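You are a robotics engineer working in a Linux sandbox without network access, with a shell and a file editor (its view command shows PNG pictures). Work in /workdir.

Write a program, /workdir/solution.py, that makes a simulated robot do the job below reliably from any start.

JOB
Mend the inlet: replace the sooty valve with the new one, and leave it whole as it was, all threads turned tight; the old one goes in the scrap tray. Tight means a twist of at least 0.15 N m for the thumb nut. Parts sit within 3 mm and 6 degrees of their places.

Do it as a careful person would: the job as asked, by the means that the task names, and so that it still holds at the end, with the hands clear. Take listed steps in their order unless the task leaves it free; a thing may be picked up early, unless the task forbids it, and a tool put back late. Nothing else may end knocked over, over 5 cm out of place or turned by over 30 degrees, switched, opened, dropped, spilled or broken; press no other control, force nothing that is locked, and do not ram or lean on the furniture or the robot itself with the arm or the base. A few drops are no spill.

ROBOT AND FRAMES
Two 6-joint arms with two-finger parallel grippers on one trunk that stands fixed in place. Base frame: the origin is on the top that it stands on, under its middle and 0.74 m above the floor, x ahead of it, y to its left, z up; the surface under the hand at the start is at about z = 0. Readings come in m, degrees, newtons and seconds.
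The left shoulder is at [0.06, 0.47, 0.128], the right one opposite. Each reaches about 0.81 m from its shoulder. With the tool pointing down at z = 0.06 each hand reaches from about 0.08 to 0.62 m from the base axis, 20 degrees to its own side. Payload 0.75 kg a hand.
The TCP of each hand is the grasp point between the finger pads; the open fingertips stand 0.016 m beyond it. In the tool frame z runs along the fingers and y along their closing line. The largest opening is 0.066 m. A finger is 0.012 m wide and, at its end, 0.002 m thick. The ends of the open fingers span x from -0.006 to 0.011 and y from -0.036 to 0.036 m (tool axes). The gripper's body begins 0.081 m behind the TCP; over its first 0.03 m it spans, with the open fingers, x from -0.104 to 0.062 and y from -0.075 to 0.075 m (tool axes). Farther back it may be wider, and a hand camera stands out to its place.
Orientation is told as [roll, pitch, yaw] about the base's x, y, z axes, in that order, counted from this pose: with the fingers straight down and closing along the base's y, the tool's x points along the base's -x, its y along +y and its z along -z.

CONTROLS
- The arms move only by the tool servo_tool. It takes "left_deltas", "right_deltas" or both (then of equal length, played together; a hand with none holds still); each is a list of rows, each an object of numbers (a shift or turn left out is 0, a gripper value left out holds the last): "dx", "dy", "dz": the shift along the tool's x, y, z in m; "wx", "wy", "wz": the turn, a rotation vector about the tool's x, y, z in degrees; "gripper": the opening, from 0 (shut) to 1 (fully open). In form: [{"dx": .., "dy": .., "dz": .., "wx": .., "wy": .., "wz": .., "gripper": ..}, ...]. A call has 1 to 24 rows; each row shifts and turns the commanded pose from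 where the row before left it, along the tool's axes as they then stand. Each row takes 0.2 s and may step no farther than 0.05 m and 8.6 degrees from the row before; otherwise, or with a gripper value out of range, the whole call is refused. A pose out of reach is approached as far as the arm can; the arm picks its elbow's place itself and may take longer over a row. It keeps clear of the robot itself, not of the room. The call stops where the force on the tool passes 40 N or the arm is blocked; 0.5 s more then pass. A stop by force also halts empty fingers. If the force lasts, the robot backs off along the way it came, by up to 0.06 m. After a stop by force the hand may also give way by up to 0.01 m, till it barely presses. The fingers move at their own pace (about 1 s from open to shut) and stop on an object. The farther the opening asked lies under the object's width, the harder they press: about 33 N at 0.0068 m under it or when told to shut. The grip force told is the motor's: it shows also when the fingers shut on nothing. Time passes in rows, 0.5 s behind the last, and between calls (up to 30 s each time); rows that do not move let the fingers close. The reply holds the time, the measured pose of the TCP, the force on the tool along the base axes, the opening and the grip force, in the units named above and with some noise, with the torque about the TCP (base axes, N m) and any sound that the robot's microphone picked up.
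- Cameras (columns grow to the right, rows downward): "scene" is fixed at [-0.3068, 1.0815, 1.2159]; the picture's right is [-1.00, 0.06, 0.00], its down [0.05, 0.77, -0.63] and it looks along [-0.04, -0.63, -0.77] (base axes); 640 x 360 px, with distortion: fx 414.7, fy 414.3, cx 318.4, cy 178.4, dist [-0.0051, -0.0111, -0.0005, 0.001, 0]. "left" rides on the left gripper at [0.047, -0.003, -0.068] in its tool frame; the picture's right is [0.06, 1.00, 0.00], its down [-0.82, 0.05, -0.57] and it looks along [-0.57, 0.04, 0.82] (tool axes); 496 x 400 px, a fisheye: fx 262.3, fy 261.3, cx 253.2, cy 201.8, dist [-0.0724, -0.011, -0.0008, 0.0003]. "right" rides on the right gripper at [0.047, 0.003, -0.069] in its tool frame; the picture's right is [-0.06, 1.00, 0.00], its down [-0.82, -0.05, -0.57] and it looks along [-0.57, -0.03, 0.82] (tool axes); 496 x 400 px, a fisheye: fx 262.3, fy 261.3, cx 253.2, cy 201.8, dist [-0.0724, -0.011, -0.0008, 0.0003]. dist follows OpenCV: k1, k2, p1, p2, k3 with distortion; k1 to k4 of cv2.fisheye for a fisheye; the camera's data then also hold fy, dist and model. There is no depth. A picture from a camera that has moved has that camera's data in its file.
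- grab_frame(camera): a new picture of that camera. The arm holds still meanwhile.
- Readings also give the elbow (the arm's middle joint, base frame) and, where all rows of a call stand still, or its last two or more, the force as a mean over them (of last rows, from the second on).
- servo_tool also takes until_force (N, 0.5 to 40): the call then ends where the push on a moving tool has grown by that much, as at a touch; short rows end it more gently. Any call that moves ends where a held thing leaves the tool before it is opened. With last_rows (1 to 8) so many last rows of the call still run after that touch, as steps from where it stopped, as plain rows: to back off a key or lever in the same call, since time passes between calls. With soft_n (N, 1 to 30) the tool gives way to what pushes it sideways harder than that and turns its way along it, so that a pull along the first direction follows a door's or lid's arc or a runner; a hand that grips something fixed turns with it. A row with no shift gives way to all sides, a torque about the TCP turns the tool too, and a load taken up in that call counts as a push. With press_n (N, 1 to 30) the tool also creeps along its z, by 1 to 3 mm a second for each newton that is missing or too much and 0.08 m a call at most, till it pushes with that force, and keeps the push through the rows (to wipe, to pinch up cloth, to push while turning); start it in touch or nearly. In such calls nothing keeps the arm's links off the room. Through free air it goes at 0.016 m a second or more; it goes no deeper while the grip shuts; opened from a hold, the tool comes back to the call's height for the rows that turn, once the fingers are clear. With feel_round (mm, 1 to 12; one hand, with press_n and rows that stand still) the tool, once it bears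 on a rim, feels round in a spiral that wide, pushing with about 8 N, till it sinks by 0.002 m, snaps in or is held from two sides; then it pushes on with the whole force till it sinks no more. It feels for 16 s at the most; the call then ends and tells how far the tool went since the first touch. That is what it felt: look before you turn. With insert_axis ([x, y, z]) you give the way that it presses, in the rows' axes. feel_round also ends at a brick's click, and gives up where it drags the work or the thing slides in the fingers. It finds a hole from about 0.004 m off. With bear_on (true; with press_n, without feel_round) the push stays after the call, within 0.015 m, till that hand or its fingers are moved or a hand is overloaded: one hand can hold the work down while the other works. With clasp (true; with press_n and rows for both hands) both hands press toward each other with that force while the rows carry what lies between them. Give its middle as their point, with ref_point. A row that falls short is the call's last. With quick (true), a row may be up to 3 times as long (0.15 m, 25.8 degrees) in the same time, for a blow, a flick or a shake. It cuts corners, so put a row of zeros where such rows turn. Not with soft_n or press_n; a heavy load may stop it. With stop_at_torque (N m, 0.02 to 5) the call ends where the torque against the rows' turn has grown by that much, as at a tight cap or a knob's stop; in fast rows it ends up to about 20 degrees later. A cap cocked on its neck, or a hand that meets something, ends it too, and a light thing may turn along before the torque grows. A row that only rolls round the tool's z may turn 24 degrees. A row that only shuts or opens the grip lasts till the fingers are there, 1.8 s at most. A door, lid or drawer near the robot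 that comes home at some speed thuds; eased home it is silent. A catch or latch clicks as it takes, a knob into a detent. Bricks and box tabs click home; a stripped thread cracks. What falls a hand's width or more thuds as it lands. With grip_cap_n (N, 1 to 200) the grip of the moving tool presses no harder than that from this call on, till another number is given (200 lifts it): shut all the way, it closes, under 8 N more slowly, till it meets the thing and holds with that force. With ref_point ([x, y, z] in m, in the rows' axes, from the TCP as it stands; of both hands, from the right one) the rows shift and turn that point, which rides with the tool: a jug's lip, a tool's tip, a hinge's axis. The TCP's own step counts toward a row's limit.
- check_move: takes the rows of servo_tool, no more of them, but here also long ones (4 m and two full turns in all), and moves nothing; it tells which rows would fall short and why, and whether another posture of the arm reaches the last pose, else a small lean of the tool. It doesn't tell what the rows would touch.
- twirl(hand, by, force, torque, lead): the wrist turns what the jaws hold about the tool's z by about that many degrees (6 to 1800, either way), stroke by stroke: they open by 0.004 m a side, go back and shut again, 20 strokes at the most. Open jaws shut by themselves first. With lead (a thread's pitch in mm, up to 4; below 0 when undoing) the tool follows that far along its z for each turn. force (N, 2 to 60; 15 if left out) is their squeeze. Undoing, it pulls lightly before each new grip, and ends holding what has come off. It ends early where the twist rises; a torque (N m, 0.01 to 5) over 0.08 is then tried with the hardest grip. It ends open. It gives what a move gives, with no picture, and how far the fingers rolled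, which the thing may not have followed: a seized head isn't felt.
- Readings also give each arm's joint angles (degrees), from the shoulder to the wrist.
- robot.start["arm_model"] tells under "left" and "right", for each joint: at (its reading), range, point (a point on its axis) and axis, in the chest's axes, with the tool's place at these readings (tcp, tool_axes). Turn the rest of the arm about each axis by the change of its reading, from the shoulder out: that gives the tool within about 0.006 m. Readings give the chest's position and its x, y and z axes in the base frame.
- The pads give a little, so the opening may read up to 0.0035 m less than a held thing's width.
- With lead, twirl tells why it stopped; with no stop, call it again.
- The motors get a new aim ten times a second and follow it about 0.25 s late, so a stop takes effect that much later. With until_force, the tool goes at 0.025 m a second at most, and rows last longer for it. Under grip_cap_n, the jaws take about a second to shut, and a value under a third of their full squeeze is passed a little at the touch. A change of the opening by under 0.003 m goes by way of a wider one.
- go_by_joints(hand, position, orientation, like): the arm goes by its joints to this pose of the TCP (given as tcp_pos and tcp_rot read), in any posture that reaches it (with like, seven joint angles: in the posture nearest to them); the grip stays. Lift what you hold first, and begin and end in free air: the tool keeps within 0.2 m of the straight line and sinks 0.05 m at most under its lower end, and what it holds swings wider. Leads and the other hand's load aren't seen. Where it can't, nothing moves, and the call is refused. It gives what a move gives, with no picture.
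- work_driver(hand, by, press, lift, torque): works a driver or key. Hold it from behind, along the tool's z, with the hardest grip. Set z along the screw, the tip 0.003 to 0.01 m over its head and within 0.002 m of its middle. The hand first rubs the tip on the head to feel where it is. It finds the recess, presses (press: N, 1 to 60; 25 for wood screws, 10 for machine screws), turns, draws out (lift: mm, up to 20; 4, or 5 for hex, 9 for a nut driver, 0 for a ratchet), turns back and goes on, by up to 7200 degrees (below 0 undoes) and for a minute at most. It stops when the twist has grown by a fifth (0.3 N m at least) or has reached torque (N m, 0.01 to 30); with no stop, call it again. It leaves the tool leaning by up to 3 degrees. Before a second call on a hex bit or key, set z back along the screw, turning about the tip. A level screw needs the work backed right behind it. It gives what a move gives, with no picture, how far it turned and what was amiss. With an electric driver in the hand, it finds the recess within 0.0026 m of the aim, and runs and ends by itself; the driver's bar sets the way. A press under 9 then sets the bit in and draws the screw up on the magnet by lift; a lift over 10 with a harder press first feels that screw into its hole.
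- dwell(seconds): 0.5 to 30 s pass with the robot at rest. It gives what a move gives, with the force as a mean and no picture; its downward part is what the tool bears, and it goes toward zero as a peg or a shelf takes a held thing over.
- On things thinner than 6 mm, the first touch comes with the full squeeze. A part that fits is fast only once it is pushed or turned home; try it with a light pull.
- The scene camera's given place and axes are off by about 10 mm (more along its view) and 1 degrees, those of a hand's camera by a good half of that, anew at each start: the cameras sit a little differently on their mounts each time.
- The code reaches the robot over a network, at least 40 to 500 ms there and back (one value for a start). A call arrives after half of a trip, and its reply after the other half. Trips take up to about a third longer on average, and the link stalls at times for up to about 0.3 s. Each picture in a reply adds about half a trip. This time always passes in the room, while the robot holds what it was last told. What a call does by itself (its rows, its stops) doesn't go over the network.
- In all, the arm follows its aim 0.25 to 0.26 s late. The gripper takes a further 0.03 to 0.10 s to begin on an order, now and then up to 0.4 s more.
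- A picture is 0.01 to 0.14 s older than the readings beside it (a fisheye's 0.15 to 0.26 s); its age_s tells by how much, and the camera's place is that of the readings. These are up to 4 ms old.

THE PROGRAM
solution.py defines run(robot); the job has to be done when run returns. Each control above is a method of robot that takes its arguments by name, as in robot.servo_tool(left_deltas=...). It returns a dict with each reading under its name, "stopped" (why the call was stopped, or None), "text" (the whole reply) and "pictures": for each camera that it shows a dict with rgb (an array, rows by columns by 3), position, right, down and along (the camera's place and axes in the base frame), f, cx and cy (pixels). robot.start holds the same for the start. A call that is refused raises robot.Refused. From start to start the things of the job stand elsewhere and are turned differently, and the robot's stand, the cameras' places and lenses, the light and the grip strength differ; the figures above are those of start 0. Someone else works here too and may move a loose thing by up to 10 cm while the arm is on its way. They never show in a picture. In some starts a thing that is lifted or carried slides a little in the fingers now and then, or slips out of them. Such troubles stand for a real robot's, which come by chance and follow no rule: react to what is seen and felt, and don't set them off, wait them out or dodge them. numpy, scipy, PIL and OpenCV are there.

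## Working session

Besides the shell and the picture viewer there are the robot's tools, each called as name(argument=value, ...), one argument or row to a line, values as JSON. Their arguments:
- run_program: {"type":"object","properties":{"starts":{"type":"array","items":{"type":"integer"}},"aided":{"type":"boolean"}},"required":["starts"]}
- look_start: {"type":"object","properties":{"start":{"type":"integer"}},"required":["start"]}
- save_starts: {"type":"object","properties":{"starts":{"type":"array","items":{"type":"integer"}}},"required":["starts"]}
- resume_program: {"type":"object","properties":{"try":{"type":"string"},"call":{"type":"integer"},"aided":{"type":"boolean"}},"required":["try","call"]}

Start 0 reads:
time: 0.0
left_tcp_pos: [0.3005, 0.47, 0.3247]
left_tcp_rot: [0.1, 0.7, -0.3]
left_force: [0.4, -0.1, -0.2]
left_moment: [-0.01, 0.0, -0.01]
left_grip_width: 0.0661
left_grasp_force: 0.0
left_joint angles: [0.1, -19.2, 0.0, 91.0, -0.1, 108.9, -0.2]
left_elbow: [0.018, 0.4698, 0.4312]
right_tcp_pos: [0.2745, -0.2227, 0.3009]
right_tcp_rot: [-0.6, 0.5, 0.2]
right_force: [0.0, -0.8, 1.1]
right_moment: [-0.05, 0.01, 0.0]
right_grip_width: 0.0661
right_grasp_force: 0.0
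right_joint angles: [49.1, -4.1, 0.0, 80.8, 0.1, 104.1, 48.8]
right_elbow: [0.0852, -0.4412, 0.431]
chest position: [-0.0, -0.0001, 0.128]
chest axes: [[1.0, 0.0, 0.0], [0.0, 1.0, 0.0], [0.0, 0.0, 1.0]]
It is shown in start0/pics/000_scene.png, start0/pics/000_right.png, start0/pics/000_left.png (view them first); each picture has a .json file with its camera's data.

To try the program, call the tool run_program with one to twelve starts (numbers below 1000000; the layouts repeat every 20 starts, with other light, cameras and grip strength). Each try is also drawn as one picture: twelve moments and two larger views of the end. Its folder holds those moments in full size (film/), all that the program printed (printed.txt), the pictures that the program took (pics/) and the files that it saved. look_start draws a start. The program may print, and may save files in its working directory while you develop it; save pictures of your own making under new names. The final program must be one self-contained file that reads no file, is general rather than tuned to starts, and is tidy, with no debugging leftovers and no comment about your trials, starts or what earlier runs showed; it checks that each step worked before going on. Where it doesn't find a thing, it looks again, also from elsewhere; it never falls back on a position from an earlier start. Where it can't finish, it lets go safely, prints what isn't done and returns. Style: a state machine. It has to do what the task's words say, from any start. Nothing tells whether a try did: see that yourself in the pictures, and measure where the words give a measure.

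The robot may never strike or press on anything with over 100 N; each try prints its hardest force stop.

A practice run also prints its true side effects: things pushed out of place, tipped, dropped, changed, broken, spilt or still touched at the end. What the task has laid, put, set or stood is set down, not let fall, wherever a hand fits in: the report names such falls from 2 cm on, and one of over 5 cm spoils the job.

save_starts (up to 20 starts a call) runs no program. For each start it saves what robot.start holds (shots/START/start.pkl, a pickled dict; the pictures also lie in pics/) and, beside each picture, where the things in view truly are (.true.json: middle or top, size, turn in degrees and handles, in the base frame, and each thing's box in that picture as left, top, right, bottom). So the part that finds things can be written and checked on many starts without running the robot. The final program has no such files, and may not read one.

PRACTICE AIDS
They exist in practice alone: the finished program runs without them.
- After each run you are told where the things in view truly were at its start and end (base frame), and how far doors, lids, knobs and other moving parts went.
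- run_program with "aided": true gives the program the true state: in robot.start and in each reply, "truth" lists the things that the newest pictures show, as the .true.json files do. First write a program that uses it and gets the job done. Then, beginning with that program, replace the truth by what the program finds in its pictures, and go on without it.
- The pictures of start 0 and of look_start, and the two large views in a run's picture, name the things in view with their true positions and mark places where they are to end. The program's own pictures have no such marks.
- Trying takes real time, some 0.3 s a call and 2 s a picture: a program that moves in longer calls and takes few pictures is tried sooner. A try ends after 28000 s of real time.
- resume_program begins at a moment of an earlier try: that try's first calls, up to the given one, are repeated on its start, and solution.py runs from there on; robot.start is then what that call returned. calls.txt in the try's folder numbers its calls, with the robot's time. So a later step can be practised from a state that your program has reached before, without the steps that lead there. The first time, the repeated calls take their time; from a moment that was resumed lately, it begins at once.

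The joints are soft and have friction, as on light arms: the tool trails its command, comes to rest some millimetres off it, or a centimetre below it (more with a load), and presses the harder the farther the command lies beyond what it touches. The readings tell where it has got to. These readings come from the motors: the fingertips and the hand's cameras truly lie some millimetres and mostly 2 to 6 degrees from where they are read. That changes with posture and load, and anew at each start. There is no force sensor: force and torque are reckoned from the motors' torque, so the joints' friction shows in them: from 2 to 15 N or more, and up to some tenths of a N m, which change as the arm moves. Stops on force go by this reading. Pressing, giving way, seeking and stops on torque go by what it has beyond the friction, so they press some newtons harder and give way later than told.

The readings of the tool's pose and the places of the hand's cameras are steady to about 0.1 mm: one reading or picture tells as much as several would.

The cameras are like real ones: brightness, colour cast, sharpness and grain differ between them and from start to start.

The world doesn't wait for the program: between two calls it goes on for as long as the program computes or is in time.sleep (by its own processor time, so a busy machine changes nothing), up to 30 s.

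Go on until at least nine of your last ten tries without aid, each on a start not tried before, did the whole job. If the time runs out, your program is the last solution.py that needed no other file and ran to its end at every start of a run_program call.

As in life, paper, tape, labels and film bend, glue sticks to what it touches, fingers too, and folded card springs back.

```bash
cd /workdir; ls -laR . | head -50; cat start0/pics/*.json; nproc; python3 --version; pip list 2>/dev/null | head -50
```

```text
.:
total 16
drwxr-xr-x  4 agent agent 4096 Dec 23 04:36 .
drwxr-xr-x 22 root  root  4096 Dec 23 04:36 ..
drwxr-xr-x  2 agent agent 4096 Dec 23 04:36 pics
drwxr-xr-x  3 agent agent 4096 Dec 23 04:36 start0

./pics:
total 8
drwxr-xr-x 2 agent agent 4096 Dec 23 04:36 .
drwxr-xr-x 4 agent agent 4096 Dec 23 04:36 ..

./start0:
total 12
drwxr-xr-x 3 agent agent 4096 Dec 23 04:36 .
drwxr-xr-x 4 agent agent 4096 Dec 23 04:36 ..
drwxr-xr-x 2 agent agent 4096 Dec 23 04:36 pics

./start0/pics:
total 812
drwxr-xr-x 2 agent agent   4096 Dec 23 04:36 .
drwxr-xr-x 3 agent agent   4096 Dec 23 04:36 ..
-rw-r--r-- 1 agent agent    273 Jan  1  1970 000_left.json
-rw-r--r-- 1 agent agent 214115 Jan  1  1970 000_left.png
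-rw-r--r-- 1 agent agent    275 Jan  1  1970 000_right.json
-rw-r--r-- 1 agent agent 300920 Jan  1  1970 000_right.png
-rw-r--r-- 1 agent agent    276 Jan  1  1970 000_scene.json
-rw-r--r-- 1 agent agent 288702 Jan  1  1970 000_scene.png
{"position": [0.2544, 0.4669, 0.3945], "right": [-0.0547, 0.9985, 0.0026], "down": [0.824, 0.0436, 0.5648], "along": [0.5639, 0.033, -0.8252], "f": 262.3, "cx": 253.2, "cy": 201.8, "fy": 261.3, "dist": [-0.0724, -0.011, -0.0008, 0.0003], "model": "fisheye", "age_s": 0.162}{"position": [0.2271, -0.2188, 0.37], "right": [0.0565, 0.9984, -0.0109], "down": [0.8221, -0.0402, 0.5679], "along": [0.5664, -0.0411, -0.823], "f": 262.3, "cx": 253.2, "cy": 201.8, "fy": 261.3, "dist": [-0.0724, -0.011, -0.0008, 0.0003], "model": "fisheye", "age_s": 0.244}{"position": [-0.3068, 1.0815, 1.2159], "right": [-0.998, 0.064, 0.0], "down": [0.0494, 0.7713, -0.6345], "along": [-0.0406, -0.6332, -0.7729], "f": 414.7, "cx": 318.4, "cy": 178.4, "fy": 414.3, "dist": [-0.0051, -0.0111, -0.0005, 0.001, 0], "model": "radial", "age_s": 0.052}2
Python 3.13.15
```

View /workdir/start0/pics/000_scene.png

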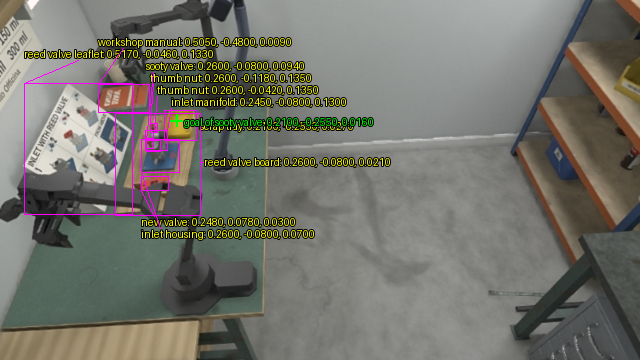

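View /workdir/start0/pics/000_right.png

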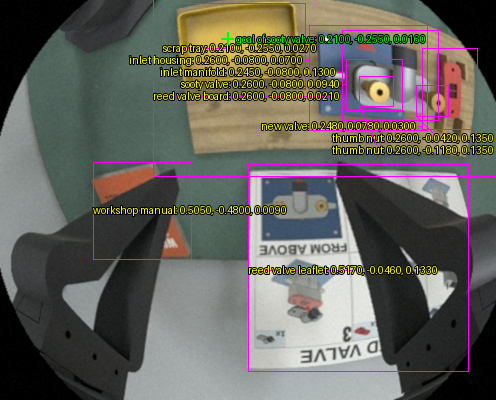

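View /workdir/start0/pics/000_left.png

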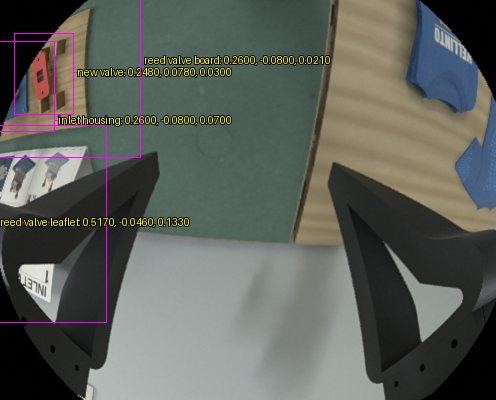

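save_starts(
  starts=[0,1,2,3,4,5,6,7,8,9,10,11,12,13,14,15,16,17,18,19],
)

```text
shots/0: start.pkl, pics/000_scene.true.json, pics/000_right.true.json, pics/000_left.true.json
shots/1: start.pkl, pics/000_scene.true.json, pics/000_right.true.json, pics/000_left.true.json
shots/2: start.pkl, pics/000_scene.true.json, pics/000_right.true.json, pics/000_left.true.json
shots/3: start.pkl, pics/000_scene.true.json, pics/000_right.true.json, pics/000_left.true.json
shots/4: start.pkl, pics/000_scene.true.json, pics/000_right.true.json, pics/000_left.true.json
shots/5: start.pkl, pics/000_scene.true.json, pics/000_right.true.json, pics/000_left.true.json
shots/6: start.pkl, pics/000_scene.true.json, pics/000_right.true.json, pics/000_left.true.json
shots/7: start.pkl, pics/000_scene.true.json, pics/000_right.true.json, pics/000_left.true.json
shots/8: start.pkl, pics/000_scene.true.json, pics/000_right.true.json, pics/000_left.true.json
shots/9: start.pkl, pics/000_scene.true.json, pics/000_right.true.json, pics/000_left.true.json
shots/10: start.pkl, pics/000_scene.true.json, pics/000_right.true.json, pics/000_left.true.json
shots/11: start.pkl, pics/000_scene.true.json, pics/000_right.true.json, pics/000_left.true.json
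shots/12: start.pkl, pics/000_scene.true.json, pics/000_right.true.json, pics/000_left.true.json
shots/13: start.pkl, pics/000_scene.true.json, pics/000_right.true.json, pics/000_left.true.json
shots/14: start.pkl, pics/000_scene.true.json, pics/000_right.true.json, pics/000_left.true.json
shots/15: start.pkl, pics/000_scene.true.json, pics/000_right.true.json, pics/000_left.true.json
shots/16: start.pkl, pics/000_scene.true.json, pics/000_right.true.json, pics/000_left.true.json
shots/17: start.pkl, pics/000_scene.true.json, pics/000_right.true.json, pics/000_left.true.json
shots/18: start.pkl, pics/000_scene.true.json, pics/000_right.true.json, pics/000_left.true.json
shots/19: start.pkl, pics/000_scene.true.json, pics/000_right.true.json, pics/000_left.true.json
```

```bash
cd /workdir; ls -R shots/0; cat shots/0/pics/000_right.true.json; echo; cat shots/0/pics/000_scene.true.json; python3 -c "
import pickle
d=pickle.load(open('shots/0/start.pkl','rb'))
for k,v in d.items():
    if k=='pictures':
        for c,p in v.items(): print(c,{a:(b if a!='rgb' else b.shape) for a,b in p.items()})
    else: print(k,':',v)
"; python3 -c "
import numpy,scipy,cv2,PIL;print(numpy.__version__,scipy.__version__,cv2.__version__,PIL.__version__)"; free -g; python3 -c "import matplotlib"
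```

```text
shots/0:
pics
start.pkl

shots/0/pics:
000_left.json
000_left.png
000_left.true.json
000_right.json
000_right.png
000_right.true.json
000_scene.json
000_scene.png
000_scene.true.json
{"time_s": 0.0, "things": [{"name": "new valve", "centre": [0.248, 0.078, 0.03], "size": [0.1, 0.046, 0.033], "yaw": -173.0, "tilt": 5, "foot_top_z": [0.009, 0.051], "box": [422, 48, 477, 129]}, {"name": "inlet manifold", "centre": [0.245, -0.08, 0.13], "size": [0.1, 0.075, 0.039], "yaw": -90.0, "tilt": 0, "foot_top_z": [0.111, 0.149], "box": [342, 30, 438, 120]}, {"name": "thumb nut", "centre": [0.26, -0.042, 0.135], "size": [0.022, 0.022, 0.036], "yaw": -90.0, "tilt": 0, "foot_top_z": [0.117, 0.153], "box": [416, 85, 448, 116]}, {"name": "thumb nut", "centre": [0.26, -0.118, 0.135], "size": [0.022, 0.022, 0.036], "yaw": -90.0, "tilt": 0, "foot_top_z": [0.117, 0.153], "box": [359, 76, 393, 106]}, {"name": "sooty valve", "centre": [0.26, -0.08, 0.094], "size": [0.1, 0.046, 0.033], "yaw": -90.0, "tilt": 0, "foot_top_z": [0.078, 0.111], "box": [346, 59, 402, 110]}, {"name": "scrap tray", "top": [0.21, -0.255, 0.016], "size": [0.144, 0.104], "yaw": -90.0}, {"name": "scrap tray", "centre": [0.21, -0.255, 0.027], "size": [0.15, 0.11, 0.03], "yaw": -90.0, "tilt": 0, "foot_top_z": [0.012, 0.042], "box": [163, 3, 305, 89]}, {"name": "inlet housing", "centre": [0.26, -0.08, 0.07], "size": [0.14, 0.124, 0.115], "yaw": -90.0, "tilt": 0, "foot_top_z": [0.012, 0.127], "box": [309, 25, 427, 130]}, {"name": "reed valve board", "centre": [0.26, -0.08, 0.021], "size": [0.52, 0.24, 0.042], "yaw": -90.0, "tilt": 0, "foot_top_z": [0.0, 0.042], "box": [153, -15, 506, 176]}, {"name": "reed valve leaflet", "centre": [0.517, -0.046, 0.133], "size": [0.42, 0.193, 0.265], "yaw": -91.0, "tilt": 0, "foot_top_z":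 [0.0, 0.265], "box": [248, 164, 468, 371]}, {"name": "workshop manual", "centre": [0.505, -0.48, 0.009], "size": [0.15, 0.21, 0.018], "yaw": -84.0, "tilt": 0, "foot_top_z": [0.0, 0.018], "box": [93, 162, 191, 259]}]}
{"time_s": 0.0, "things": [{"name": "new valve", "centre": [0.248, 0.078, 0.03], "size": [0.1, 0.046, 0.033], "yaw": -173.0, "tilt": 5, "foot_top_z": [0.009, 0.051], "box": [141, 176, 168, 190]}, {"name": "inlet manifold", "centre": [0.245, -0.08, 0.13], "size": [0.1, 0.075, 0.039], "yaw": -90.0, "tilt": 0, "foot_top_z": [0.111, 0.149], "box": [145, 130, 167, 150]}, {"name": "thumb nut", "centre": [0.26, -0.042, 0.135], "size": [0.022, 0.022, 0.036], "yaw": -90.0, "tilt": 0, "foot_top_z": [0.117, 0.153], "box": [145, 138, 153, 148]}, {"name": "thumb nut", "centre": [0.26, -0.118, 0.135], "size": [0.022, 0.022, 0.036], "yaw": -90.0, "tilt": 0, "foot_top_z": [0.117, 0.153], "box": [150, 123, 157, 132]}, {"name": "sooty valve", "centre": [0.26, -0.08, 0.094], "size": [0.1, 0.046, 0.033], "yaw": -90.0, "tilt": 0, "foot_top_z": [0.078, 0.111], "box": [146, 140, 160, 151]}, {"name": "scrap tray", "top": [0.21, -0.255, 0.016], "size": [0.144, 0.104], "yaw": -90.0}, {"name": "scrap tray", "centre": [0.21, -0.255, 0.027], "size": [0.15, 0.11, 0.03], "yaw": -90.0, "tilt": 0, "foot_top_z": [0.012, 0.042], "box": [164, 110, 196, 140]}, {"name": "inlet housing", "centre": [0.26, -0.08, 0.07], "size": [0.14, 0.124, 0.115], "yaw": -90.0, "tilt": 0, "foot_top_z": [0.012, 0.127], "box": [141, 139, 179, 172]}, {"name": "reed valve board", "centre": [0.26, -0.08, 0.021], "size": [0.52, 0.24, 0.042], "yaw": -90.0, "tilt": 0, "foot_top_z": [0.0, 0.042], "box": [115, 113, 200, 215]}, {"name": "reed valve leaflet", "centre": [0.517, -0.046, 0.133], "size": [0.42, 0.193, 0.265], "yaw":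 -91.0, "tilt": 0, "foot_top_z": [0.0, 0.265], "box": [24, 83, 132, 214]}, {"name": "workshop manual", "centre": [0.505, -0.48, 0.009], "size": [0.15, 0.21, 0.018], "yaw": -84.0, "tilt": 0, "foot_top_z": [0.0, 0.018], "box": [98, 84, 149, 112]}]}stopped : None
text : time: 0.0
left_tcp_pos: [0.3005, 0.47, 0.3247]
left_tcp_rot: [0.1, 0.7, -0.3]
left_force: [0.4, -0.1, -0.2]
left_moment: [-0.01, 0.0, -0.01]
left_grip_width: 0.0661
left_grasp_force: 0.0
left_joint angles: [0.1, -19.2, 0.0, 91.0, -0.1, 108.9, -0.2]
left_elbow: [0.018, 0.4698, 0.4312]
right_tcp_pos: [0.2745, -0.2227, 0.3009]
right_tcp_rot: [-0.6, 0.5, 0.2]
right_force: [0.0, -0.8, 1.1]
right_moment: [-0.05, 0.01, 0.0]
right_grip_width: 0.0661
right_grasp_force: 0.0
right_joint angles: [49.1, -4.1, 0.0, 80.8, 0.1, 104.1, 48.8]
right_elbow: [0.0852, -0.4412, 0.431]
chest position: [-0.0, -0.0001, 0.128]
chest axes: [[1.0, 0.0, 0.0], [0.0, 1.0, 0.0], [0.0, 0.0, 1.0]]
time : 0.0
left_tcp_pos : [0.3005, 0.47, 0.3247]
left_tcp_rot : [0.1, 0.7, -0.3]
left_force : [0.4, -0.1, -0.2]
left_moment : [-0.01, 0.0, -0.01]
left_grip_width : 0.0661
left_grasp_force : 0.0
left_joint angles : [0.1, -19.2, 0.0, 91.0, -0.1, 108.9, -0.2]
left_elbow : [0.018, 0.4698, 0.4312]
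right_tcp_pos : [0.2745, -0.2227, 0.3009]
right_tcp_rot : [-0.6, 0.5, 0.2]
right_force : [0.0, -0.8, 1.1]
right_moment : [-0.05, 0.01, 0.0]
right_grip_width : 0.0661
right_grasp_force : 0.0
right_joint angles : [49.1, -4.1, 0.0, 80.8, 0.1, 104.1, 48.8]
right_elbow : [0.0852, -0.4412, 0.431]
chest position : [-0.0, -0.0001, 0.128]
chest axes : [[1.0, 0.0, 0.0], [0.0, 1.0, 0.0], [0.0, 0.0, 1.0]]
scene {'position': array([-0.3068,  1.0815,  1.2159]), 'right': array([-0.998,  0.064,  0.   ]), 'down': array([ 0.0494,  0.7713, -0.6345]), 'along': array([-0.0406, -0.6332, -0.7729]), 'f': 414.7, 'cx': 318.4, 'cy': 178.4, 'fy': 414.3, 'dist': array([-0.0051, -0.0111, -0.0005,  0.001 ,  0.    ]), 'model': 'radial', 'age_s': 0.052, 'rgb': (360, 640, 3)}
right {'position': array([ 0.2271, -0.2188,  0.37  ]), 'right': array([ 0.0565,  0.9984, -0.0109]), 'down': array([ 0.8221, -0.0402,  0.5679]), 'along': array([ 0.5664, -0.0411, -0.823 ]), 'f': 262.3, 'cx': 253.2, 'cy': 201.8, 'fy': 261.3, 'dist': array([-0.0724, -0.011 , -0.0008,  0.0003]), 'model': 'fisheye', 'age_s': 0.244, 'rgb': (400, 496, 3)}
left {'position': array([0.2544, 0.4669, 0.3945]), 'right': array([-0.0547,  0.9985,  0.0026]), 'down': array([0.824 , 0.0436, 0.5648]), 'along': array([ 0.5639,  0.033 , -0.8252]), 'f': 262.3, 'cx': 253.2, 'cy': 201.8, 'fy': 261.3, 'dist': array([-0.0724, -0.011 , -0.0008,  0.0003]), 'model': 'fisheye', 'age_s': 0.162, 'rgb': (400, 496, 3)}
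arm_model : {'left': {'at': [0.14, -19.15, 0.0, 91.03, -0.15, 108.89, -0.23], 'range': [[-175.0, 175.0], [-104.0, 70.0], [0.0, 0.0], [2.0, 178.0], [-175.0, 175.0], [-105.0, 126.0], [-175.0, 175.0]], 'point': [[0.06, 0.47, -0.048], [0.06, 0.47, 0.0], [0.06, 0.47, 0.0], [0.0178, 0.4701, 0.303], [0.2079, 0.4696, 0.3652], [0.3029, 0.4694, 0.3963], [0.3016, 0.4697, 0.2916]], 'axis': [[0.0, 0.0, -1.0], [0.0025, 1.0, 0.0], [0.0, 0.0, 0.0], [0.0025, 1.0, 0.0], [-0.9504, 0.0024, -0.3111], [0.0017, 1.0, 0.0024], [0.0133, -0.0025, 0.9999]], 'slides': [False, False, False, False, False, False, False], 'tcp': [0.3004, 0.4699, 0.1966], 'tool_axes': [[-0.9999, 0.0048, 0.0125], [0.0049, 1.0, 0.0024], [-0.0125, 0.0025, -0.9999]]}, 'right': {'at': [49.07, -4.06, 0.0, 80.75, 0.06, 104.12, 48.83], 'range': [[-175.0, 175.0], [-104.0, 70.0], [0.0, 0.0], [2.0, 178.0], [-175.0, 175.0], [-105.0, 126.0], [-175.0, 175.0]], 'point': [[0.06, -0.47, -0.048], [0.06, -0.47, 0.0], [0.06, -0.47, 0.0], [0.085, -0.4412, 0.3035], [0.2125, -0.2941, 0.3495], [0.2763, -0.2206, 0.3726], [0.2752, -0.2217, 0.2678]], 'axis': [[0.0, 0.0, 1.0], [-0.7555, 0.6552, 0.0], [0.0, 0.0, 0.0], [-0.7555, 0.6552, 0.0], [0.6376, 0.7352, 0.2302], [-0.7556, 0.655, 0.001], [-0.01, -0.0099, -0.9999]], 'slides': [False, False, False, False, False, False, False], 'tcp': [0.2744, -0.2226, 0.1728], 'tool_axes': [[-1.0, -0.0035, 0.0092], [-0.0036, 0.9999, -0.0099], [-0.0092, -0.0099, -0.9999]]}}
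2.3.5 1.16.1 4.12.0 12.3.0
               total        used        free      shared  buff/cache   available
Mem:               3           0           3           0           0           3
Swap:              0           0           0Traceback (most recent call last):
  File "<string>", line 1, in <module>
    import matplotlib
ModuleNotFoundError: No module named 'matplotlib'
```

```bash
cd /workdir; python3 -c "
import json,pickle
for s in range(20):
    d=pickle.load(open(f'shots/{s}/start.pkl','rb'))
    print('---',s,d['left_tcp_pos'],d['right_tcp_pos'],d['pictures']['scene']['position'],d['pictures']['scene']['along'], d['chest position'])
    seen={}
    for c in ['scene','right','left']:
        for t in json.load(open(f'shots/{s}/pics/000_{c}.true.json'))['things']:
            k=(t['name'],tuple(t.get('centre',t.get('top'))))
            if k not in seen:
                seen[k]=1
                if 'centre' in t: print('   ',t['name'],t['centre'],t['size'],t['yaw'],t['tilt'])
"

```

```text
--- 0 [0.3005, 0.47, 0.3247] [0.2745, -0.2227, 0.3009] [-0.3068  1.0815  1.2159] [-0.0406 -0.6332 -0.7729] [-0.0, -0.0001, 0.128]
    new valve [0.248, 0.078, 0.03] [0.1, 0.046, 0.033] -173.0 5
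    inlet manifold [0.245, -0.08, 0.13] [0.1, 0.075, 0.039] -90.0 0
    thumb nut [0.26, -0.042, 0.135] [0.022, 0.022, 0.036] -90.0 0
    thumb nut [0.26, -0.118, 0.135] [0.022, 0.022, 0.036] -90.0 0
    sooty valve [0.26, -0.08, 0.094] [0.1, 0.046, 0.033] -90.0 0
    scrap tray [0.21, -0.255, 0.027] [0.15, 0.11, 0.03] -90.0 0
    inlet housing [0.26, -0.08, 0.07] [0.14, 0.124, 0.115] -90.0 0
    reed valve board [0.26, -0.08, 0.021] [0.52, 0.24, 0.042] -90.0 0
    reed valve leaflet [0.517, -0.046, 0.133] [0.42, 0.193, 0.265] -91.0 0
    workshop manual [0.505, -0.48, 0.009] [0.15, 0.21, 0.018] -84.0 0
--- 1 [0.2609, 0.1238, 0.2998] [0.2819, -0.0641, 0.2998] [-0.4762  0.4912  1.5381] [-0.0211 -0.256  -0.9665] [-0.0, -0.0, 0.1281]
    new valve [0.205, 0.18, 0.024] [0.1, 0.046, 0.033] -6.0 51
    inlet manifold [0.195, 0.02, 0.13] [0.1, 0.075, 0.039] -90.0 0
    thumb nut [0.21, 0.058, 0.135] [0.022, 0.022, 0.036] -90.0 0
    thumb nut [0.21, -0.018, 0.135] [0.022, 0.022, 0.036] -90.0 0
    sooty valve [0.21, 0.02, 0.094] [0.1, 0.046, 0.033] -90.0 0
    inlet housing [0.21, 0.02, 0.07] [0.14, 0.124, 0.115] -90.0 0
    reed valve leaflet [0.455, 0.086, 0.133] [0.42, 0.193, 0.265] -87.0 0
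    reed valve board [0.21, 0.02, 0.021] [0.52, 0.24, 0.042] -90.0 0
    scrap tray [0.16, -0.155, 0.027] [0.15, 0.11, 0.03] -90.0 0
--- 2 [0.2809, 0.0662, 0.2991] [0.3092, -0.1709, 0.3001] [-0.5558 -0.2103  1.5671] [ 0.0558  0.2098 -0.9762] [0.0001, 0.0001, 0.1281]
    new valve [0.082, 0.172, 0.021] [0.1, 0.046, 0.033] 110.0 80
    inlet manifold [0.195, -0.03, 0.13] [0.1, 0.075, 0.039] -90.0 0
    thumb nut [0.21, 0.008, 0.135] [0.022, 0.022, 0.036] -90.0 0
    thumb nut [0.21, -0.068, 0.135] [0.022, 0.022, 0.036] -90.0 0
    sooty valve [0.21, -0.03, 0.094] [0.1, 0.046, 0.033] -90.0 0
    inlet housing [0.21, -0.03, 0.07] [0.14, 0.124, 0.115] -90.0 0
    reed valve leaflet [0.452, -0.079, 0.133] [0.42, 0.193, 0.265] -89.0 0
    reed valve board [0.21, -0.03, 0.021] [0.52, 0.24, 0.042] -90.0 0
    scrap tray [0.16, -0.205, 0.027] [0.15, 0.11, 0.03] -90.0 0
    workshop manual [0.455, -0.43, 0.009] [0.15, 0.21, 0.018] -84.0 0
--- 3 [0.3053, 0.178, 0.3005] [0.2648, -0.1142, 0.2998] [-1.1206  1.0356  1.2902] [ 0.6659 -0.5088 -0.5456] [0.0, -0.0001, 0.1281]
    new valve [0.215, 0.238, 0.024] [0.1, 0.046, 0.033] 43.0 51
    inlet manifold [0.295, 0.02, 0.13] [0.1, 0.075, 0.039] -90.0 0
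    thumb nut [0.31, 0.058, 0.135] [0.022, 0.022, 0.036] -90.0 0
    thumb nut [0.31, -0.018, 0.135] [0.022, 0.022, 0.036] -90.0 0
    sooty valve [0.31, 0.02, 0.094] [0.1, 0.046, 0.033] -90.0 0
    scrap tray [0.26, -0.155, 0.027] [0.15, 0.11, 0.03] -90.0 0
    inlet housing [0.31, 0.02, 0.07] [0.14, 0.124, 0.115] -90.0 0
    reed valve board [0.31, 0.02, 0.021] [0.52, 0.24, 0.042] -90.0 0
    reed valve leaflet [0.567, 0.043, 0.133] [0.42, 0.193, 0.265] -91.0 0
--- 4 [0.2626, 0.1211, 0.2997] [0.2832, -0.0576, 0.2993] [-0.6629 -0.4772  1.5038] [ 0.1988  0.3886 -0.8997] [-0.0002, -0.0002, 0.1282]
    new valve [0.342, 0.258, 0.024] [0.1, 0.046, 0.033] 152.0 51
    inlet manifold [0.295, 0.02, 0.13] [0.1, 0.075, 0.039] -90.0 0
    thumb nut [0.31, 0.058, 0.135] [0.022, 0.022, 0.036] -90.0 0
    thumb nut [0.31, -0.018, 0.135] [0.022, 0.022, 0.036] -90.0 0
    sooty valve [0.31, 0.02, 0.094] [0.1, 0.046, 0.033] -90.0 0
    inlet housing [0.31, 0.02, 0.07] [0.14, 0.124, 0.115] -90.0 0
    scrap tray [0.26, -0.155, 0.027] [0.15, 0.11, 0.03] -90.0 0
    reed valve board [0.31, 0.02, 0.021] [0.52, 0.24, 0.042] -90.0 0
    reed valve leaflet [0.551, 0.028, 0.133] [0.42, 0.193, 0.265] -91.0 0
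--- 5 [0.2806, 0.0675, 0.2995] [0.2625, -0.12, 0.2999] [-0.3064  0.4686  1.5286] [-0.0605 -0.2626 -0.963 ] [0.0, 0.0, 0.1282]
    new valve [0.292, 0.114, 0.03] [0.1, 0.046, 0.033] 158.0 6
    inlet manifold [0.296, -0.03, 0.13] [0.1, 0.075, 0.039] -90.0 0
    thumb nut [0.31, 0.008, 0.135] [0.022, 0.022, 0.036] -90.0 0
    thumb nut [0.31, -0.068, 0.135] [0.022, 0.022, 0.036] -90.0 0
    sooty valve [0.31, -0.03, 0.094] [0.1, 0.046, 0.033] -90.0 0
    inlet housing [0.31, -0.03, 0.07] [0.14, 0.124, 0.115] -90.0 0
    scrap tray [0.26, -0.205, 0.027] [0.15, 0.11, 0.03] -90.0 0
    reed valve board [0.31, -0.03, 0.021] [0.52, 0.24, 0.042] -90.0 0
    reed valve leaflet [0.566, -0.026, 0.133] [0.42, 0.193, 0.265] -92.0 0
--- 6 [0.2706, 0.1009, 0.2995] [0.2613, -0.1231, 0.3003] [-0.8485  0.3726  1.5836] [ 0.2172 -0.0913 -0.9719] [-0.0001, 0.0, 0.1281]
    new valve [0.246, 0.077, 0.029] [0.1, 0.046, 0.033] 74.0 0
    inlet manifold [0.345, 0.02, 0.13] [0.1, 0.075, 0.039] -90.0 0
    thumb nut [0.36, 0.058, 0.135] [0.022, 0.022, 0.036] -90.0 0
    thumb nut [0.36, -0.018, 0.135] [0.022, 0.022, 0.036] -90.0 0
    sooty valve [0.36, 0.02, 0.094] [0.1, 0.046, 0.033] -90.0 0
    inlet housing [0.36, 0.02, 0.07] [0.14, 0.124, 0.115] -90.0 0
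    scrap tray [0.31, -0.155, 0.027] [0.15, 0.11, 0.03] -90.0 0
    reed valve board [0.36, 0.02, 0.021] [0.52, 0.24, 0.042] -90.0 0
    reed valve leaflet [0.608, -0.001, 0.133] [0.42, 0.193, 0.265] -94.0 0
--- 7 [0.2822, 0.0599, 0.2993] [0.2582, -0.1287, 0.3001] [-1.3793 -0.1959  1.4862] [ 0.4362  0.1555 -0.8863] [-0.0, -0.0001, 0.128]
    new valve [0.229, 0.234, 0.021] [0.1, 0.046, 0.033] 174.0 80
    inlet manifold [0.195, -0.03, 0.13] [0.1, 0.075, 0.039] -90.0 0
    thumb nut [0.21, 0.008, 0.135] [0.022, 0.022, 0.036] -90.0 0
    thumb nut [0.21, -0.068, 0.135] [0.022, 0.022, 0.036] -90.0 0
    sooty valve [0.21, -0.03, 0.094] [0.1, 0.046, 0.033] -90.0 0
    inlet housing [0.21, -0.03, 0.07] [0.14, 0.124, 0.115] -90.0 0
    reed valve leaflet [0.454, -0.088, 0.133] [0.42, 0.193, 0.265] -93.0 0
    scrap tray [0.16, -0.205, 0.027] [0.15, 0.11, 0.03] -90.0 0
    reed valve board [0.21, -0.03, 0.021] [0.52, 0.24, 0.042] -90.0 0
--- 8 [0.3009, 0.1862, 0.3006] [0.268, -0.1079, 0.2997] [-1.1213  0.5135  1.5128] [ 0.3151 -0.1168 -0.9418] [0.0, -0.0002, 0.1279]
    new valve [0.236, 0.267, 0.029] [0.1, 0.046, 0.033] 106.0 4
    inlet manifold [0.295, 0.02, 0.13] [0.1, 0.075, 0.039] -90.0 0
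    thumb nut [0.31, 0.058, 0.135] [0.022, 0.022, 0.036] -90.0 0
    thumb nut [0.31, -0.018, 0.135] [0.022, 0.022, 0.036] -90.0 0
    sooty valve [0.31, 0.02, 0.094] [0.1, 0.046, 0.033] -90.0 0
    scrap tray [0.26, -0.155, 0.027] [0.15, 0.11, 0.03] -90.0 0
    inlet housing [0.31, 0.02, 0.07] [0.14, 0.124, 0.115] -90.0 0
    reed valve board [0.31, 0.02, 0.021] [0.52, 0.24, 0.042] -90.0 0
    reed valve leaflet [0.56, 0.017, 0.133] [0.42, 0.193, 0.265] -93.0 0
--- 9 [0.2731, 0.0928, 0.2994] [0.2651, -0.1126, 0.3] [-0.3064  0.5249  1.513 ] [-0.0711 -0.2198 -0.9729] [0.0, -0.0001, 0.128]
    new valve [0.112, 0.092, 0.017] [0.1, 0.046, 0.033] -166.0 0
    inlet manifold [0.245, 0.02, 0.13] [0.1, 0.075, 0.039] -90.0 0
    thumb nut [0.26, 0.058, 0.135] [0.022, 0.022, 0.036] -90.0 0
    thumb nut [0.26, -0.018, 0.135] [0.022, 0.022, 0.036] -90.0 0
    sooty valve [0.26, 0.02, 0.094] [0.1, 0.046, 0.033] -90.0 0
    inlet housing [0.26, 0.02, 0.07] [0.14, 0.124, 0.115] -90.0 0
    scrap tray [0.21, -0.155, 0.027] [0.15, 0.11, 0.03] -90.0 0
    reed valve board [0.26, 0.02, 0.021] [0.52, 0.24, 0.042] -90.0 0
    reed valve leaflet [0.505, 0.021, 0.133] [0.42, 0.193, 0.265] -93.0 0
--- 10 [0.2601, 0.1257, 0.3] [0.2699, -0.1023, 0.2996] [-0.7682 -0.4548  1.5081] [ 0.2695  0.3586 -0.8937] [0.0001, -0.0001, 0.1283]
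    new valve [0.38, 0.165, 0.024] [0.1, 0.046, 0.033] 30.0 51
    inlet manifold [0.345, 0.02, 0.13] [0.1, 0.075, 0.039] -90.0 0
    thumb nut [0.36, 0.058, 0.135] [0.022, 0.022, 0.036] -90.0 0
    thumb nut [0.36, -0.018, 0.135] [0.022, 0.022, 0.036] -90.0 0
    sooty valve [0.36, 0.02, 0.094] [0.1, 0.046, 0.033] -90.0 0
    scrap tray [0.31, -0.155, 0.027] [0.15, 0.11, 0.03] -90.0 0
    inlet housing [0.36, 0.02, 0.07] [0.14, 0.124, 0.115] -90.0 0
    reed valve board [0.36, 0.02, 0.021] [0.52, 0.24, 0.042] -90.0 0
    reed valve leaflet [0.614, 0.015, 0.133] [0.42, 0.193, 0.265] -89.0 0
--- 11 [0.2812, 0.0654, 0.2996] [0.3079, -0.173, 0.3001] [-0.4121  1.0727  1.2572] [ 0.0044 -0.5994 -0.8005] [0.0001, 0.0, 0.128]
    new valve [0.086, 0.134, 0.012] [0.1, 0.046, 0.033] -92.0 51
    inlet manifold [0.246, -0.03, 0.13] [0.1, 0.075, 0.039] -90.0 0
    thumb nut [0.26, 0.008, 0.135] [0.022, 0.022, 0.036] -90.0 0
    thumb nut [0.26, -0.068, 0.135] [0.022, 0.022, 0.036] -90.0 0
    sooty valve [0.26, -0.03, 0.094] [0.1, 0.046, 0.033] -90.0 0
    inlet housing [0.26, -0.03, 0.07] [0.14, 0.124, 0.115] -90.0 0
    scrap tray [0.21, -0.205, 0.027] [0.15, 0.11, 0.03] -90.0 0
    reed valve board [0.26, -0.03, 0.021] [0.52, 0.24, 0.042] -90.0 0
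    reed valve leaflet [0.508, -0.009, 0.133] [0.42, 0.193, 0.265] -91.0 0
    workshop manual [0.505, -0.43, 0.009] [0.15, 0.21, 0.018] -84.0 0
--- 12 [0.2822, 0.0604, 0.2997] [0.3191, -0.2695, 0.3008] [-0.5552  1.143   1.1945] [ 0.1655 -0.622  -0.7653] [-0.0001, 0.0, 0.1281]
    new valve [0.15, 0.164, 0.012] [0.1, 0.046, 0.033] -130.0 51
    inlet manifold [0.295, -0.08, 0.13] [0.1, 0.075, 0.039] -90.0 0
    thumb nut [0.31, -0.042, 0.135] [0.022, 0.022, 0.036] -90.0 0
    thumb nut [0.31, -0.118, 0.135] [0.022, 0.022, 0.036] -90.0 0
    sooty valve [0.31, -0.08, 0.094] [0.1, 0.046, 0.033] -90.0 0
    scrap tray [0.26, -0.255, 0.027] [0.15, 0.11, 0.03] -90.0 0
    inlet housing [0.31, -0.08, 0.07] [0.14, 0.124, 0.115] -90.0 0
    reed valve board [0.31, -0.08, 0.021] [0.52, 0.24, 0.042] -90.0 0
    reed valve leaflet [0.559, -0.029, 0.133] [0.42, 0.193, 0.265] -90.0 0
    workshop manual [0.555, -0.48, 0.009] [0.15, 0.21, 0.018] -84.0 0
--- 13 [0.2612, 0.1234, 0.2999] [0.2699, -0.1025, 0.2996] [-0.3472  1.5466  0.8034] [ 0.0206 -0.8252 -0.5645] [-0.0, 0.0, 0.1278]
    new valve [0.154, 0.174, 0.012] [0.1, 0.046, 0.033] 137.0 51
    inlet manifold [0.295, 0.02, 0.13] [0.1, 0.075, 0.039] -90.0 0
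    thumb nut [0.31, 0.058, 0.135] [0.022, 0.022, 0.036] -90.0 0
    thumb nut [0.31, -0.018, 0.135] [0.022, 0.022, 0.036] -90.0 0
    sooty valve [0.31, 0.02, 0.094] [0.1, 0.046, 0.033] -90.0 0
    inlet housing [0.31, 0.02, 0.07] [0.14, 0.124, 0.115] -90.0 0
    scrap tray [0.26, -0.155, 0.027] [0.15, 0.11, 0.03] -90.0 0
    reed valve board [0.31, 0.02, 0.021] [0.52, 0.24, 0.042] -90.0 0
    reed valve leaflet [0.545, 0.015, 0.133] [0.42, 0.193, 0.265] -90.0 0
--- 14 [0.2739, 0.0922, 0.2998] [0.3104, -0.168, 0.3] [-0.7074  1.3583  1.0516] [ 0.2402 -0.6857 -0.6871] [0.0002, 0.0, 0.128]
    new valve [0.204, 0.168, 0.029] [0.1, 0.046, 0.033] 119.0 0
    inlet manifold [0.296, -0.03, 0.13] [0.1, 0.075, 0.039] -90.0 0
    thumb nut [0.31, 0.008, 0.135] [0.022, 0.022, 0.036] -90.0 0
    thumb nut [0.31, -0.068, 0.135] [0.022, 0.022, 0.036] -90.0 0
    sooty valve [0.31, -0.03, 0.094] [0.1, 0.046, 0.033] -90.0 0
    inlet housing [0.31, -0.03, 0.07] [0.14, 0.124, 0.115] -90.0 0
    scrap tray [0.26, -0.205, 0.027] [0.15, 0.11, 0.03] -90.0 0
    reed valve board [0.31, -0.03, 0.021] [0.52, 0.24, 0.042] -90.0 0
    reed valve leaflet [0.57, 0.095, 0.133] [0.42, 0.193, 0.265] -90.0 0
--- 15 [0.2739, 0.0906, 0.2997] [0.3, -0.1872, 0.3007] [-0.3129  0.5056  1.4995] [-0.0712 -0.2406 -0.968 ] [-0.0002, 0.0001, 0.1281]
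    new valve [0.223, 0.206, 0.024] [0.1, 0.046, 0.033] -142.0 51
    inlet manifold [0.246, -0.03, 0.13] [0.1, 0.075, 0.039] -90.0 0
    thumb nut [0.26, 0.008, 0.135] [0.022, 0.022, 0.036] -90.0 0
    thumb nut [0.26, -0.068, 0.135] [0.022, 0.022, 0.036] -90.0 0
    sooty valve [0.26, -0.03, 0.094] [0.1, 0.046, 0.033] -90.0 0
    inlet housing [0.26, -0.03, 0.07] [0.14, 0.124, 0.115] -90.0 0
    scrap tray [0.21, -0.205, 0.027] [0.15, 0.11, 0.03] -90.0 0
    reed valve board [0.26, -0.03, 0.021] [0.52, 0.24, 0.042] -90.0 0
    reed valve leaflet [0.507, 0.008, 0.133] [0.42, 0.193, 0.265] -91.0 0
    workshop manual [0.505, -0.43, 0.009] [0.15, 0.21, 0.018] -84.0 0
--- 16 [0.2574, 0.1303, 0.2999] [0.2741, -0.0912, 0.3001] [-0.3111  0.5595  1.4988] [-0.0797 -0.2662 -0.9606] [-0.0001, 0.0002, 0.1281]
    new valve [0.087, 0.05, 0.012] [0.1, 0.046, 0.033] 100.0 51
    inlet manifold [0.245, 0.02, 0.13] [0.1, 0.075, 0.039] -90.0 0
    thumb nut [0.26, 0.058, 0.135] [0.022, 0.022, 0.036] -90.0 0
    thumb nut [0.26, -0.018, 0.135] [0.022, 0.022, 0.036] -90.0 0
    sooty valve [0.26, 0.02, 0.094] [0.1, 0.046, 0.033] -90.0 0
    inlet housing [0.26, 0.02, 0.07] [0.14, 0.124, 0.115] -90.0 0
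    scrap tray [0.21, -0.155, 0.027] [0.15, 0.11, 0.03] -90.0 0
    reed valve board [0.26, 0.02, 0.021] [0.52, 0.24, 0.042] -90.0 0
    reed valve leaflet [0.504, 0.045, 0.133] [0.42, 0.193, 0.265] -91.0 0
--- 17 [0.2831, 0.0552, 0.2999] [0.3102, -0.1688, 0.3006] [-0.8293 -0.4476  1.5314] [ 0.2539  0.3247 -0.9111] [-0.0001, -0.0001, 0.128]
    new valve [0.142, 0.086, 0.029] [0.1, 0.046, 0.033] -85.0 0
    inlet manifold [0.245, -0.03, 0.13] [0.1, 0.075, 0.039] -90.0 0
    thumb nut [0.26, 0.008, 0.135] [0.022, 0.022, 0.036] -90.0 0
    thumb nut [0.26, -0.068, 0.135] [0.022, 0.022, 0.036] -90.0 0
    sooty valve [0.26, -0.03, 0.094] [0.1, 0.046, 0.033] -90.0 0
    inlet housing [0.26, -0.03, 0.07] [0.14, 0.124, 0.115] -90.0 0
    scrap tray [0.21, -0.205, 0.027] [0.15, 0.11, 0.03] -90.0 0
    reed valve leaflet [0.506, -0.061, 0.133] [0.42, 0.193, 0.265] -92.0 0
    reed valve board [0.26, -0.03, 0.021] [0.52, 0.24, 0.042] -90.0 0
    workshop manual [0.505, -0.43, 0.009] [0.15, 0.21, 0.018] -84.0 0
--- 18 [0.2551, 0.1353, 0.3001] [0.2762, -0.0837, 0.2994] [-0.6178  1.4119  1.5083] [ 0.1298 -0.6008 -0.7888] [-0.0001, -0.0001, 0.128]
    new valve [0.216, 0.131, 0.029] [0.1, 0.046, 0.033] -177.0 0
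    inlet manifold [0.245, 0.02, 0.13] [0.1, 0.075, 0.039] -90.0 0
    thumb nut [0.26, 0.058, 0.135] [0.022, 0.022, 0.036] -90.0 0
    thumb nut [0.26, -0.018, 0.135] [0.022, 0.022, 0.036] -90.0 0
    sooty valve [0.26, 0.02, 0.094] [0.1, 0.046, 0.033] -90.0 0
    inlet housing [0.26, 0.02, 0.07] [0.14, 0.124, 0.115] -90.0 0
    scrap tray [0.21, -0.155, 0.027] [0.15, 0.11, 0.03] -90.0 0
    reed valve board [0.26, 0.02, 0.021] [0.52, 0.24, 0.042] -90.0 0
    reed valve leaflet [0.507, -0.008, 0.133] [0.42, 0.193, 0.265] -89.0 0
--- 19 [0.2587, 0.1288, 0.3] [0.2774, -0.0815, 0.2997] [-1.3903  1.0526  1.1868] [ 0.733  -0.4962 -0.4652] [0.0, -0.0001, 0.1281]
    new valve [0.135, 0.214, 0.021] [0.1, 0.046, 0.033] -97.0 80
    inlet manifold [0.245, 0.02, 0.13] [0.1, 0.075, 0.039] -90.0 0
    thumb nut [0.26, 0.058, 0.135] [0.022, 0.022, 0.036] -90.0 0
    thumb nut [0.26, -0.018, 0.135] [0.022, 0.022, 0.036] -90.0 0
    sooty valve [0.26, 0.02, 0.094] [0.1, 0.046, 0.033] -90.0 0
    inlet housing [0.26, 0.02, 0.07] [0.14, 0.124, 0.115] -90.0 0
    scrap tray [0.21, -0.155, 0.027] [0.15, 0.11, 0.03] -90.0 0
    reed valve board [0.26, 0.02, 0.021] [0.52, 0.24, 0.042] -90.0 0
    reed valve leaflet [0.513, 0.024, 0.133] [0.42, 0.193, 0.265] -88.0 0
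```

```bash
cd /workdir; mkdir -p tmp; python3 -c "
import cv2,numpy as np,pickle
def L(s,c): return pickle.load(open(f'shots/{s}/start.pkl','rb'))['pictures'][c]['rgb'][:,:,::-1]
for k in range(2):
    im=np.vstack([np.hstack([L(k*12+r*3+c,'scene') if k*12+r*3+c<20 else L(0,'scene')*0 for c in range(3)]) for r in range(4)])
    cv2.imwrite(f'tmp/sc{k}.png',im)
"

```

```text
(no output)
```

View /workdir/tmp/sc0.png

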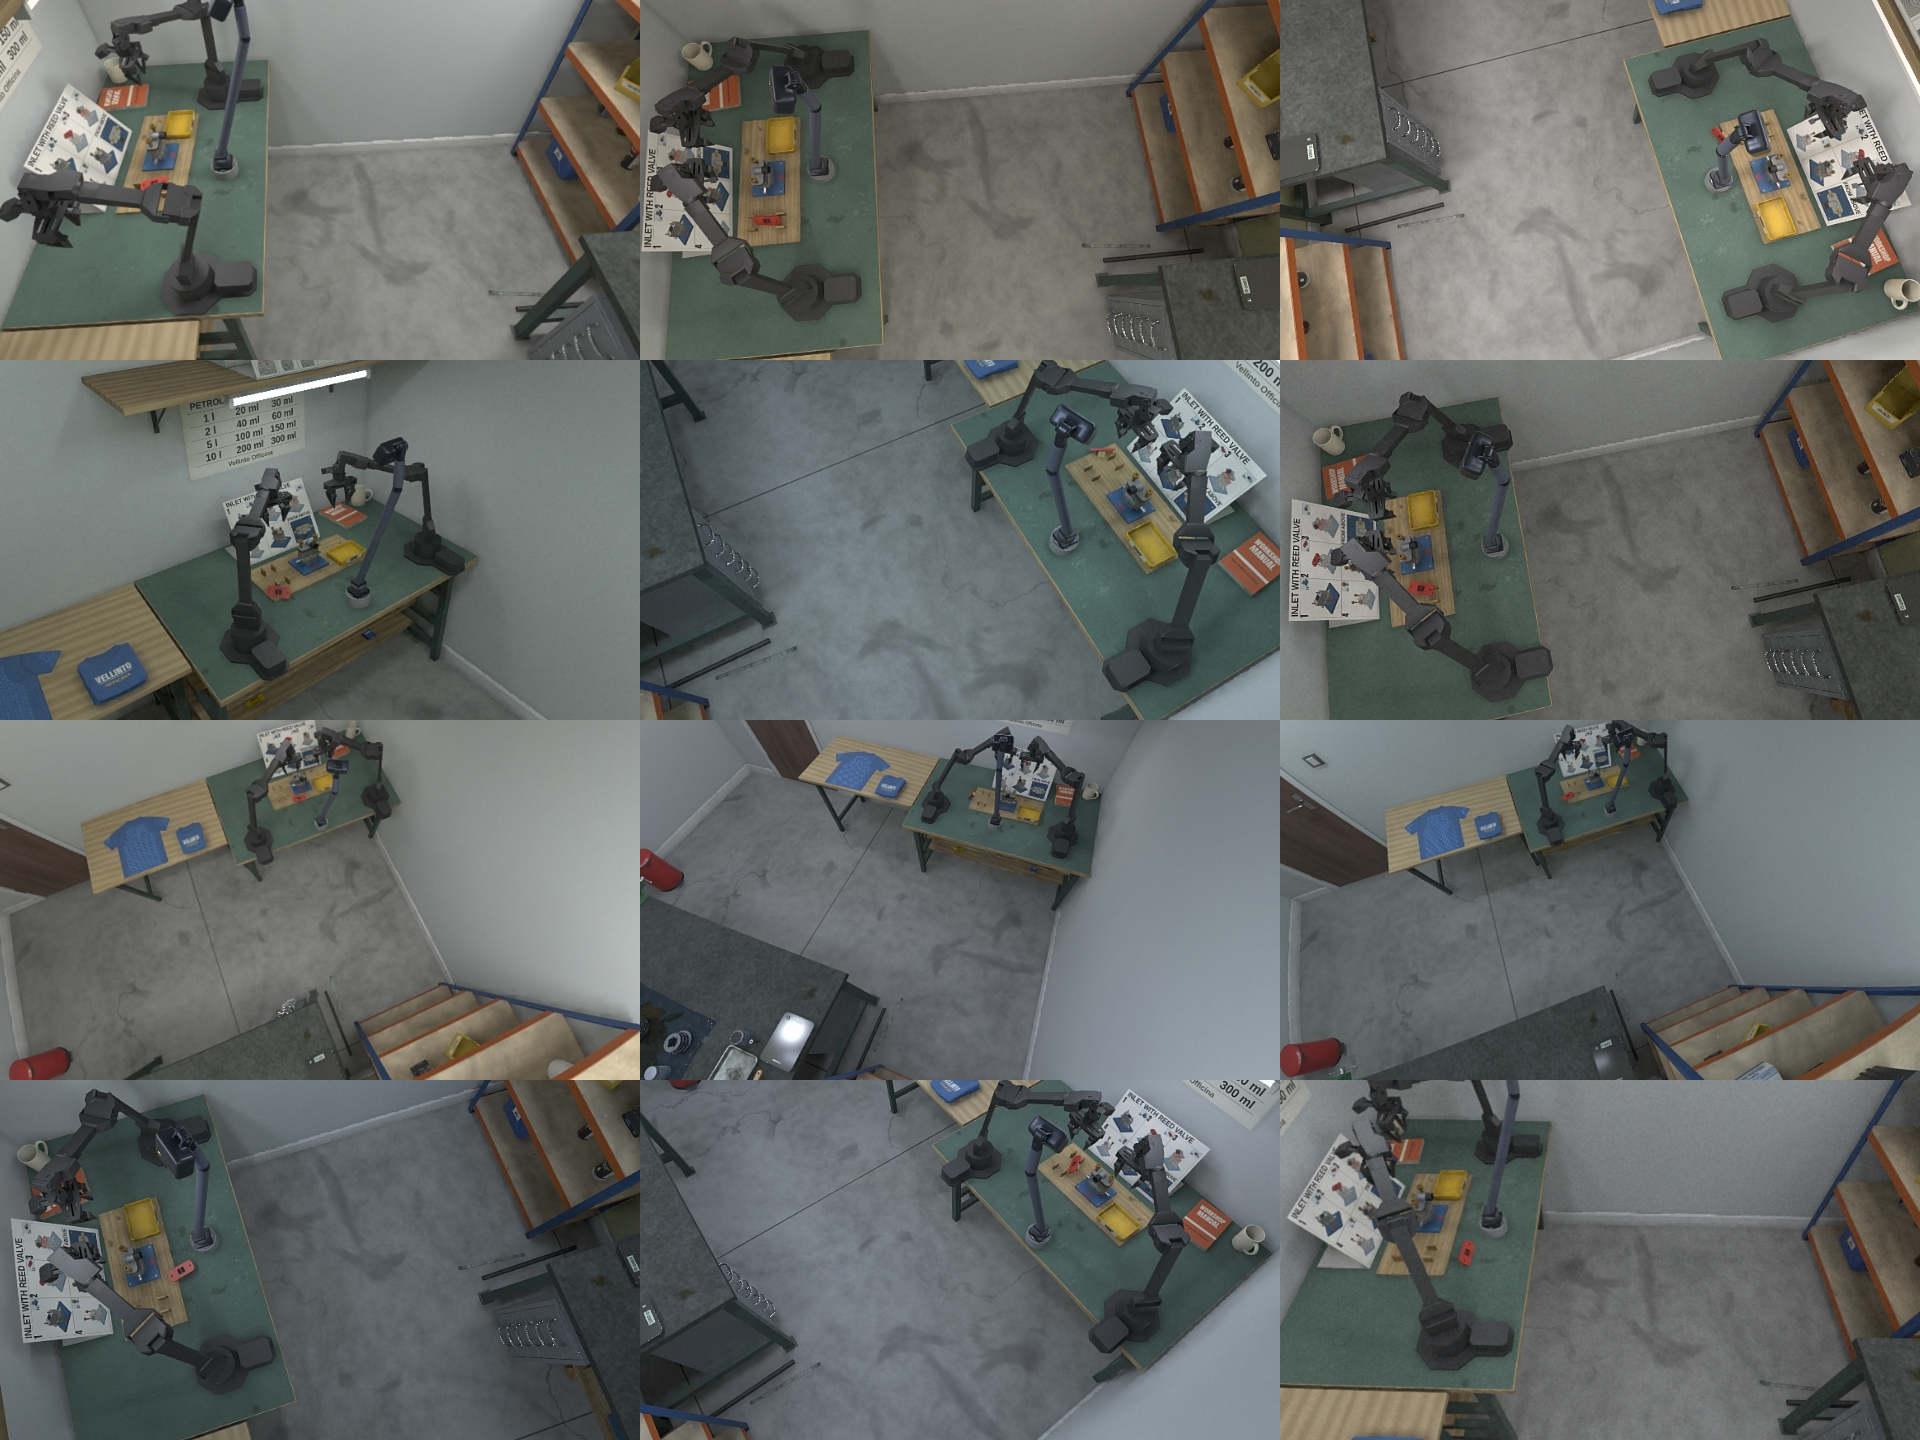

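```bash
cd /workdir; python3 -c "
import cv2,numpy as np,pickle
def L(s,c): return pickle.load(open(f'shots/{s}/start.pkl','rb'))['pictures'][c]['rgb'][:,:,::-1]
for k in range(4):
    im=np.vstack([np.hstack([L(s,cam) for s in (k*6+r*2,k*6+r*2+1) for cam in ('right','left')]) for r in range(3) if k*6+r*2<20])
    cv2.imwrite(f'tmp/h{k}.png',im)
"

```

```text
(no output)
```

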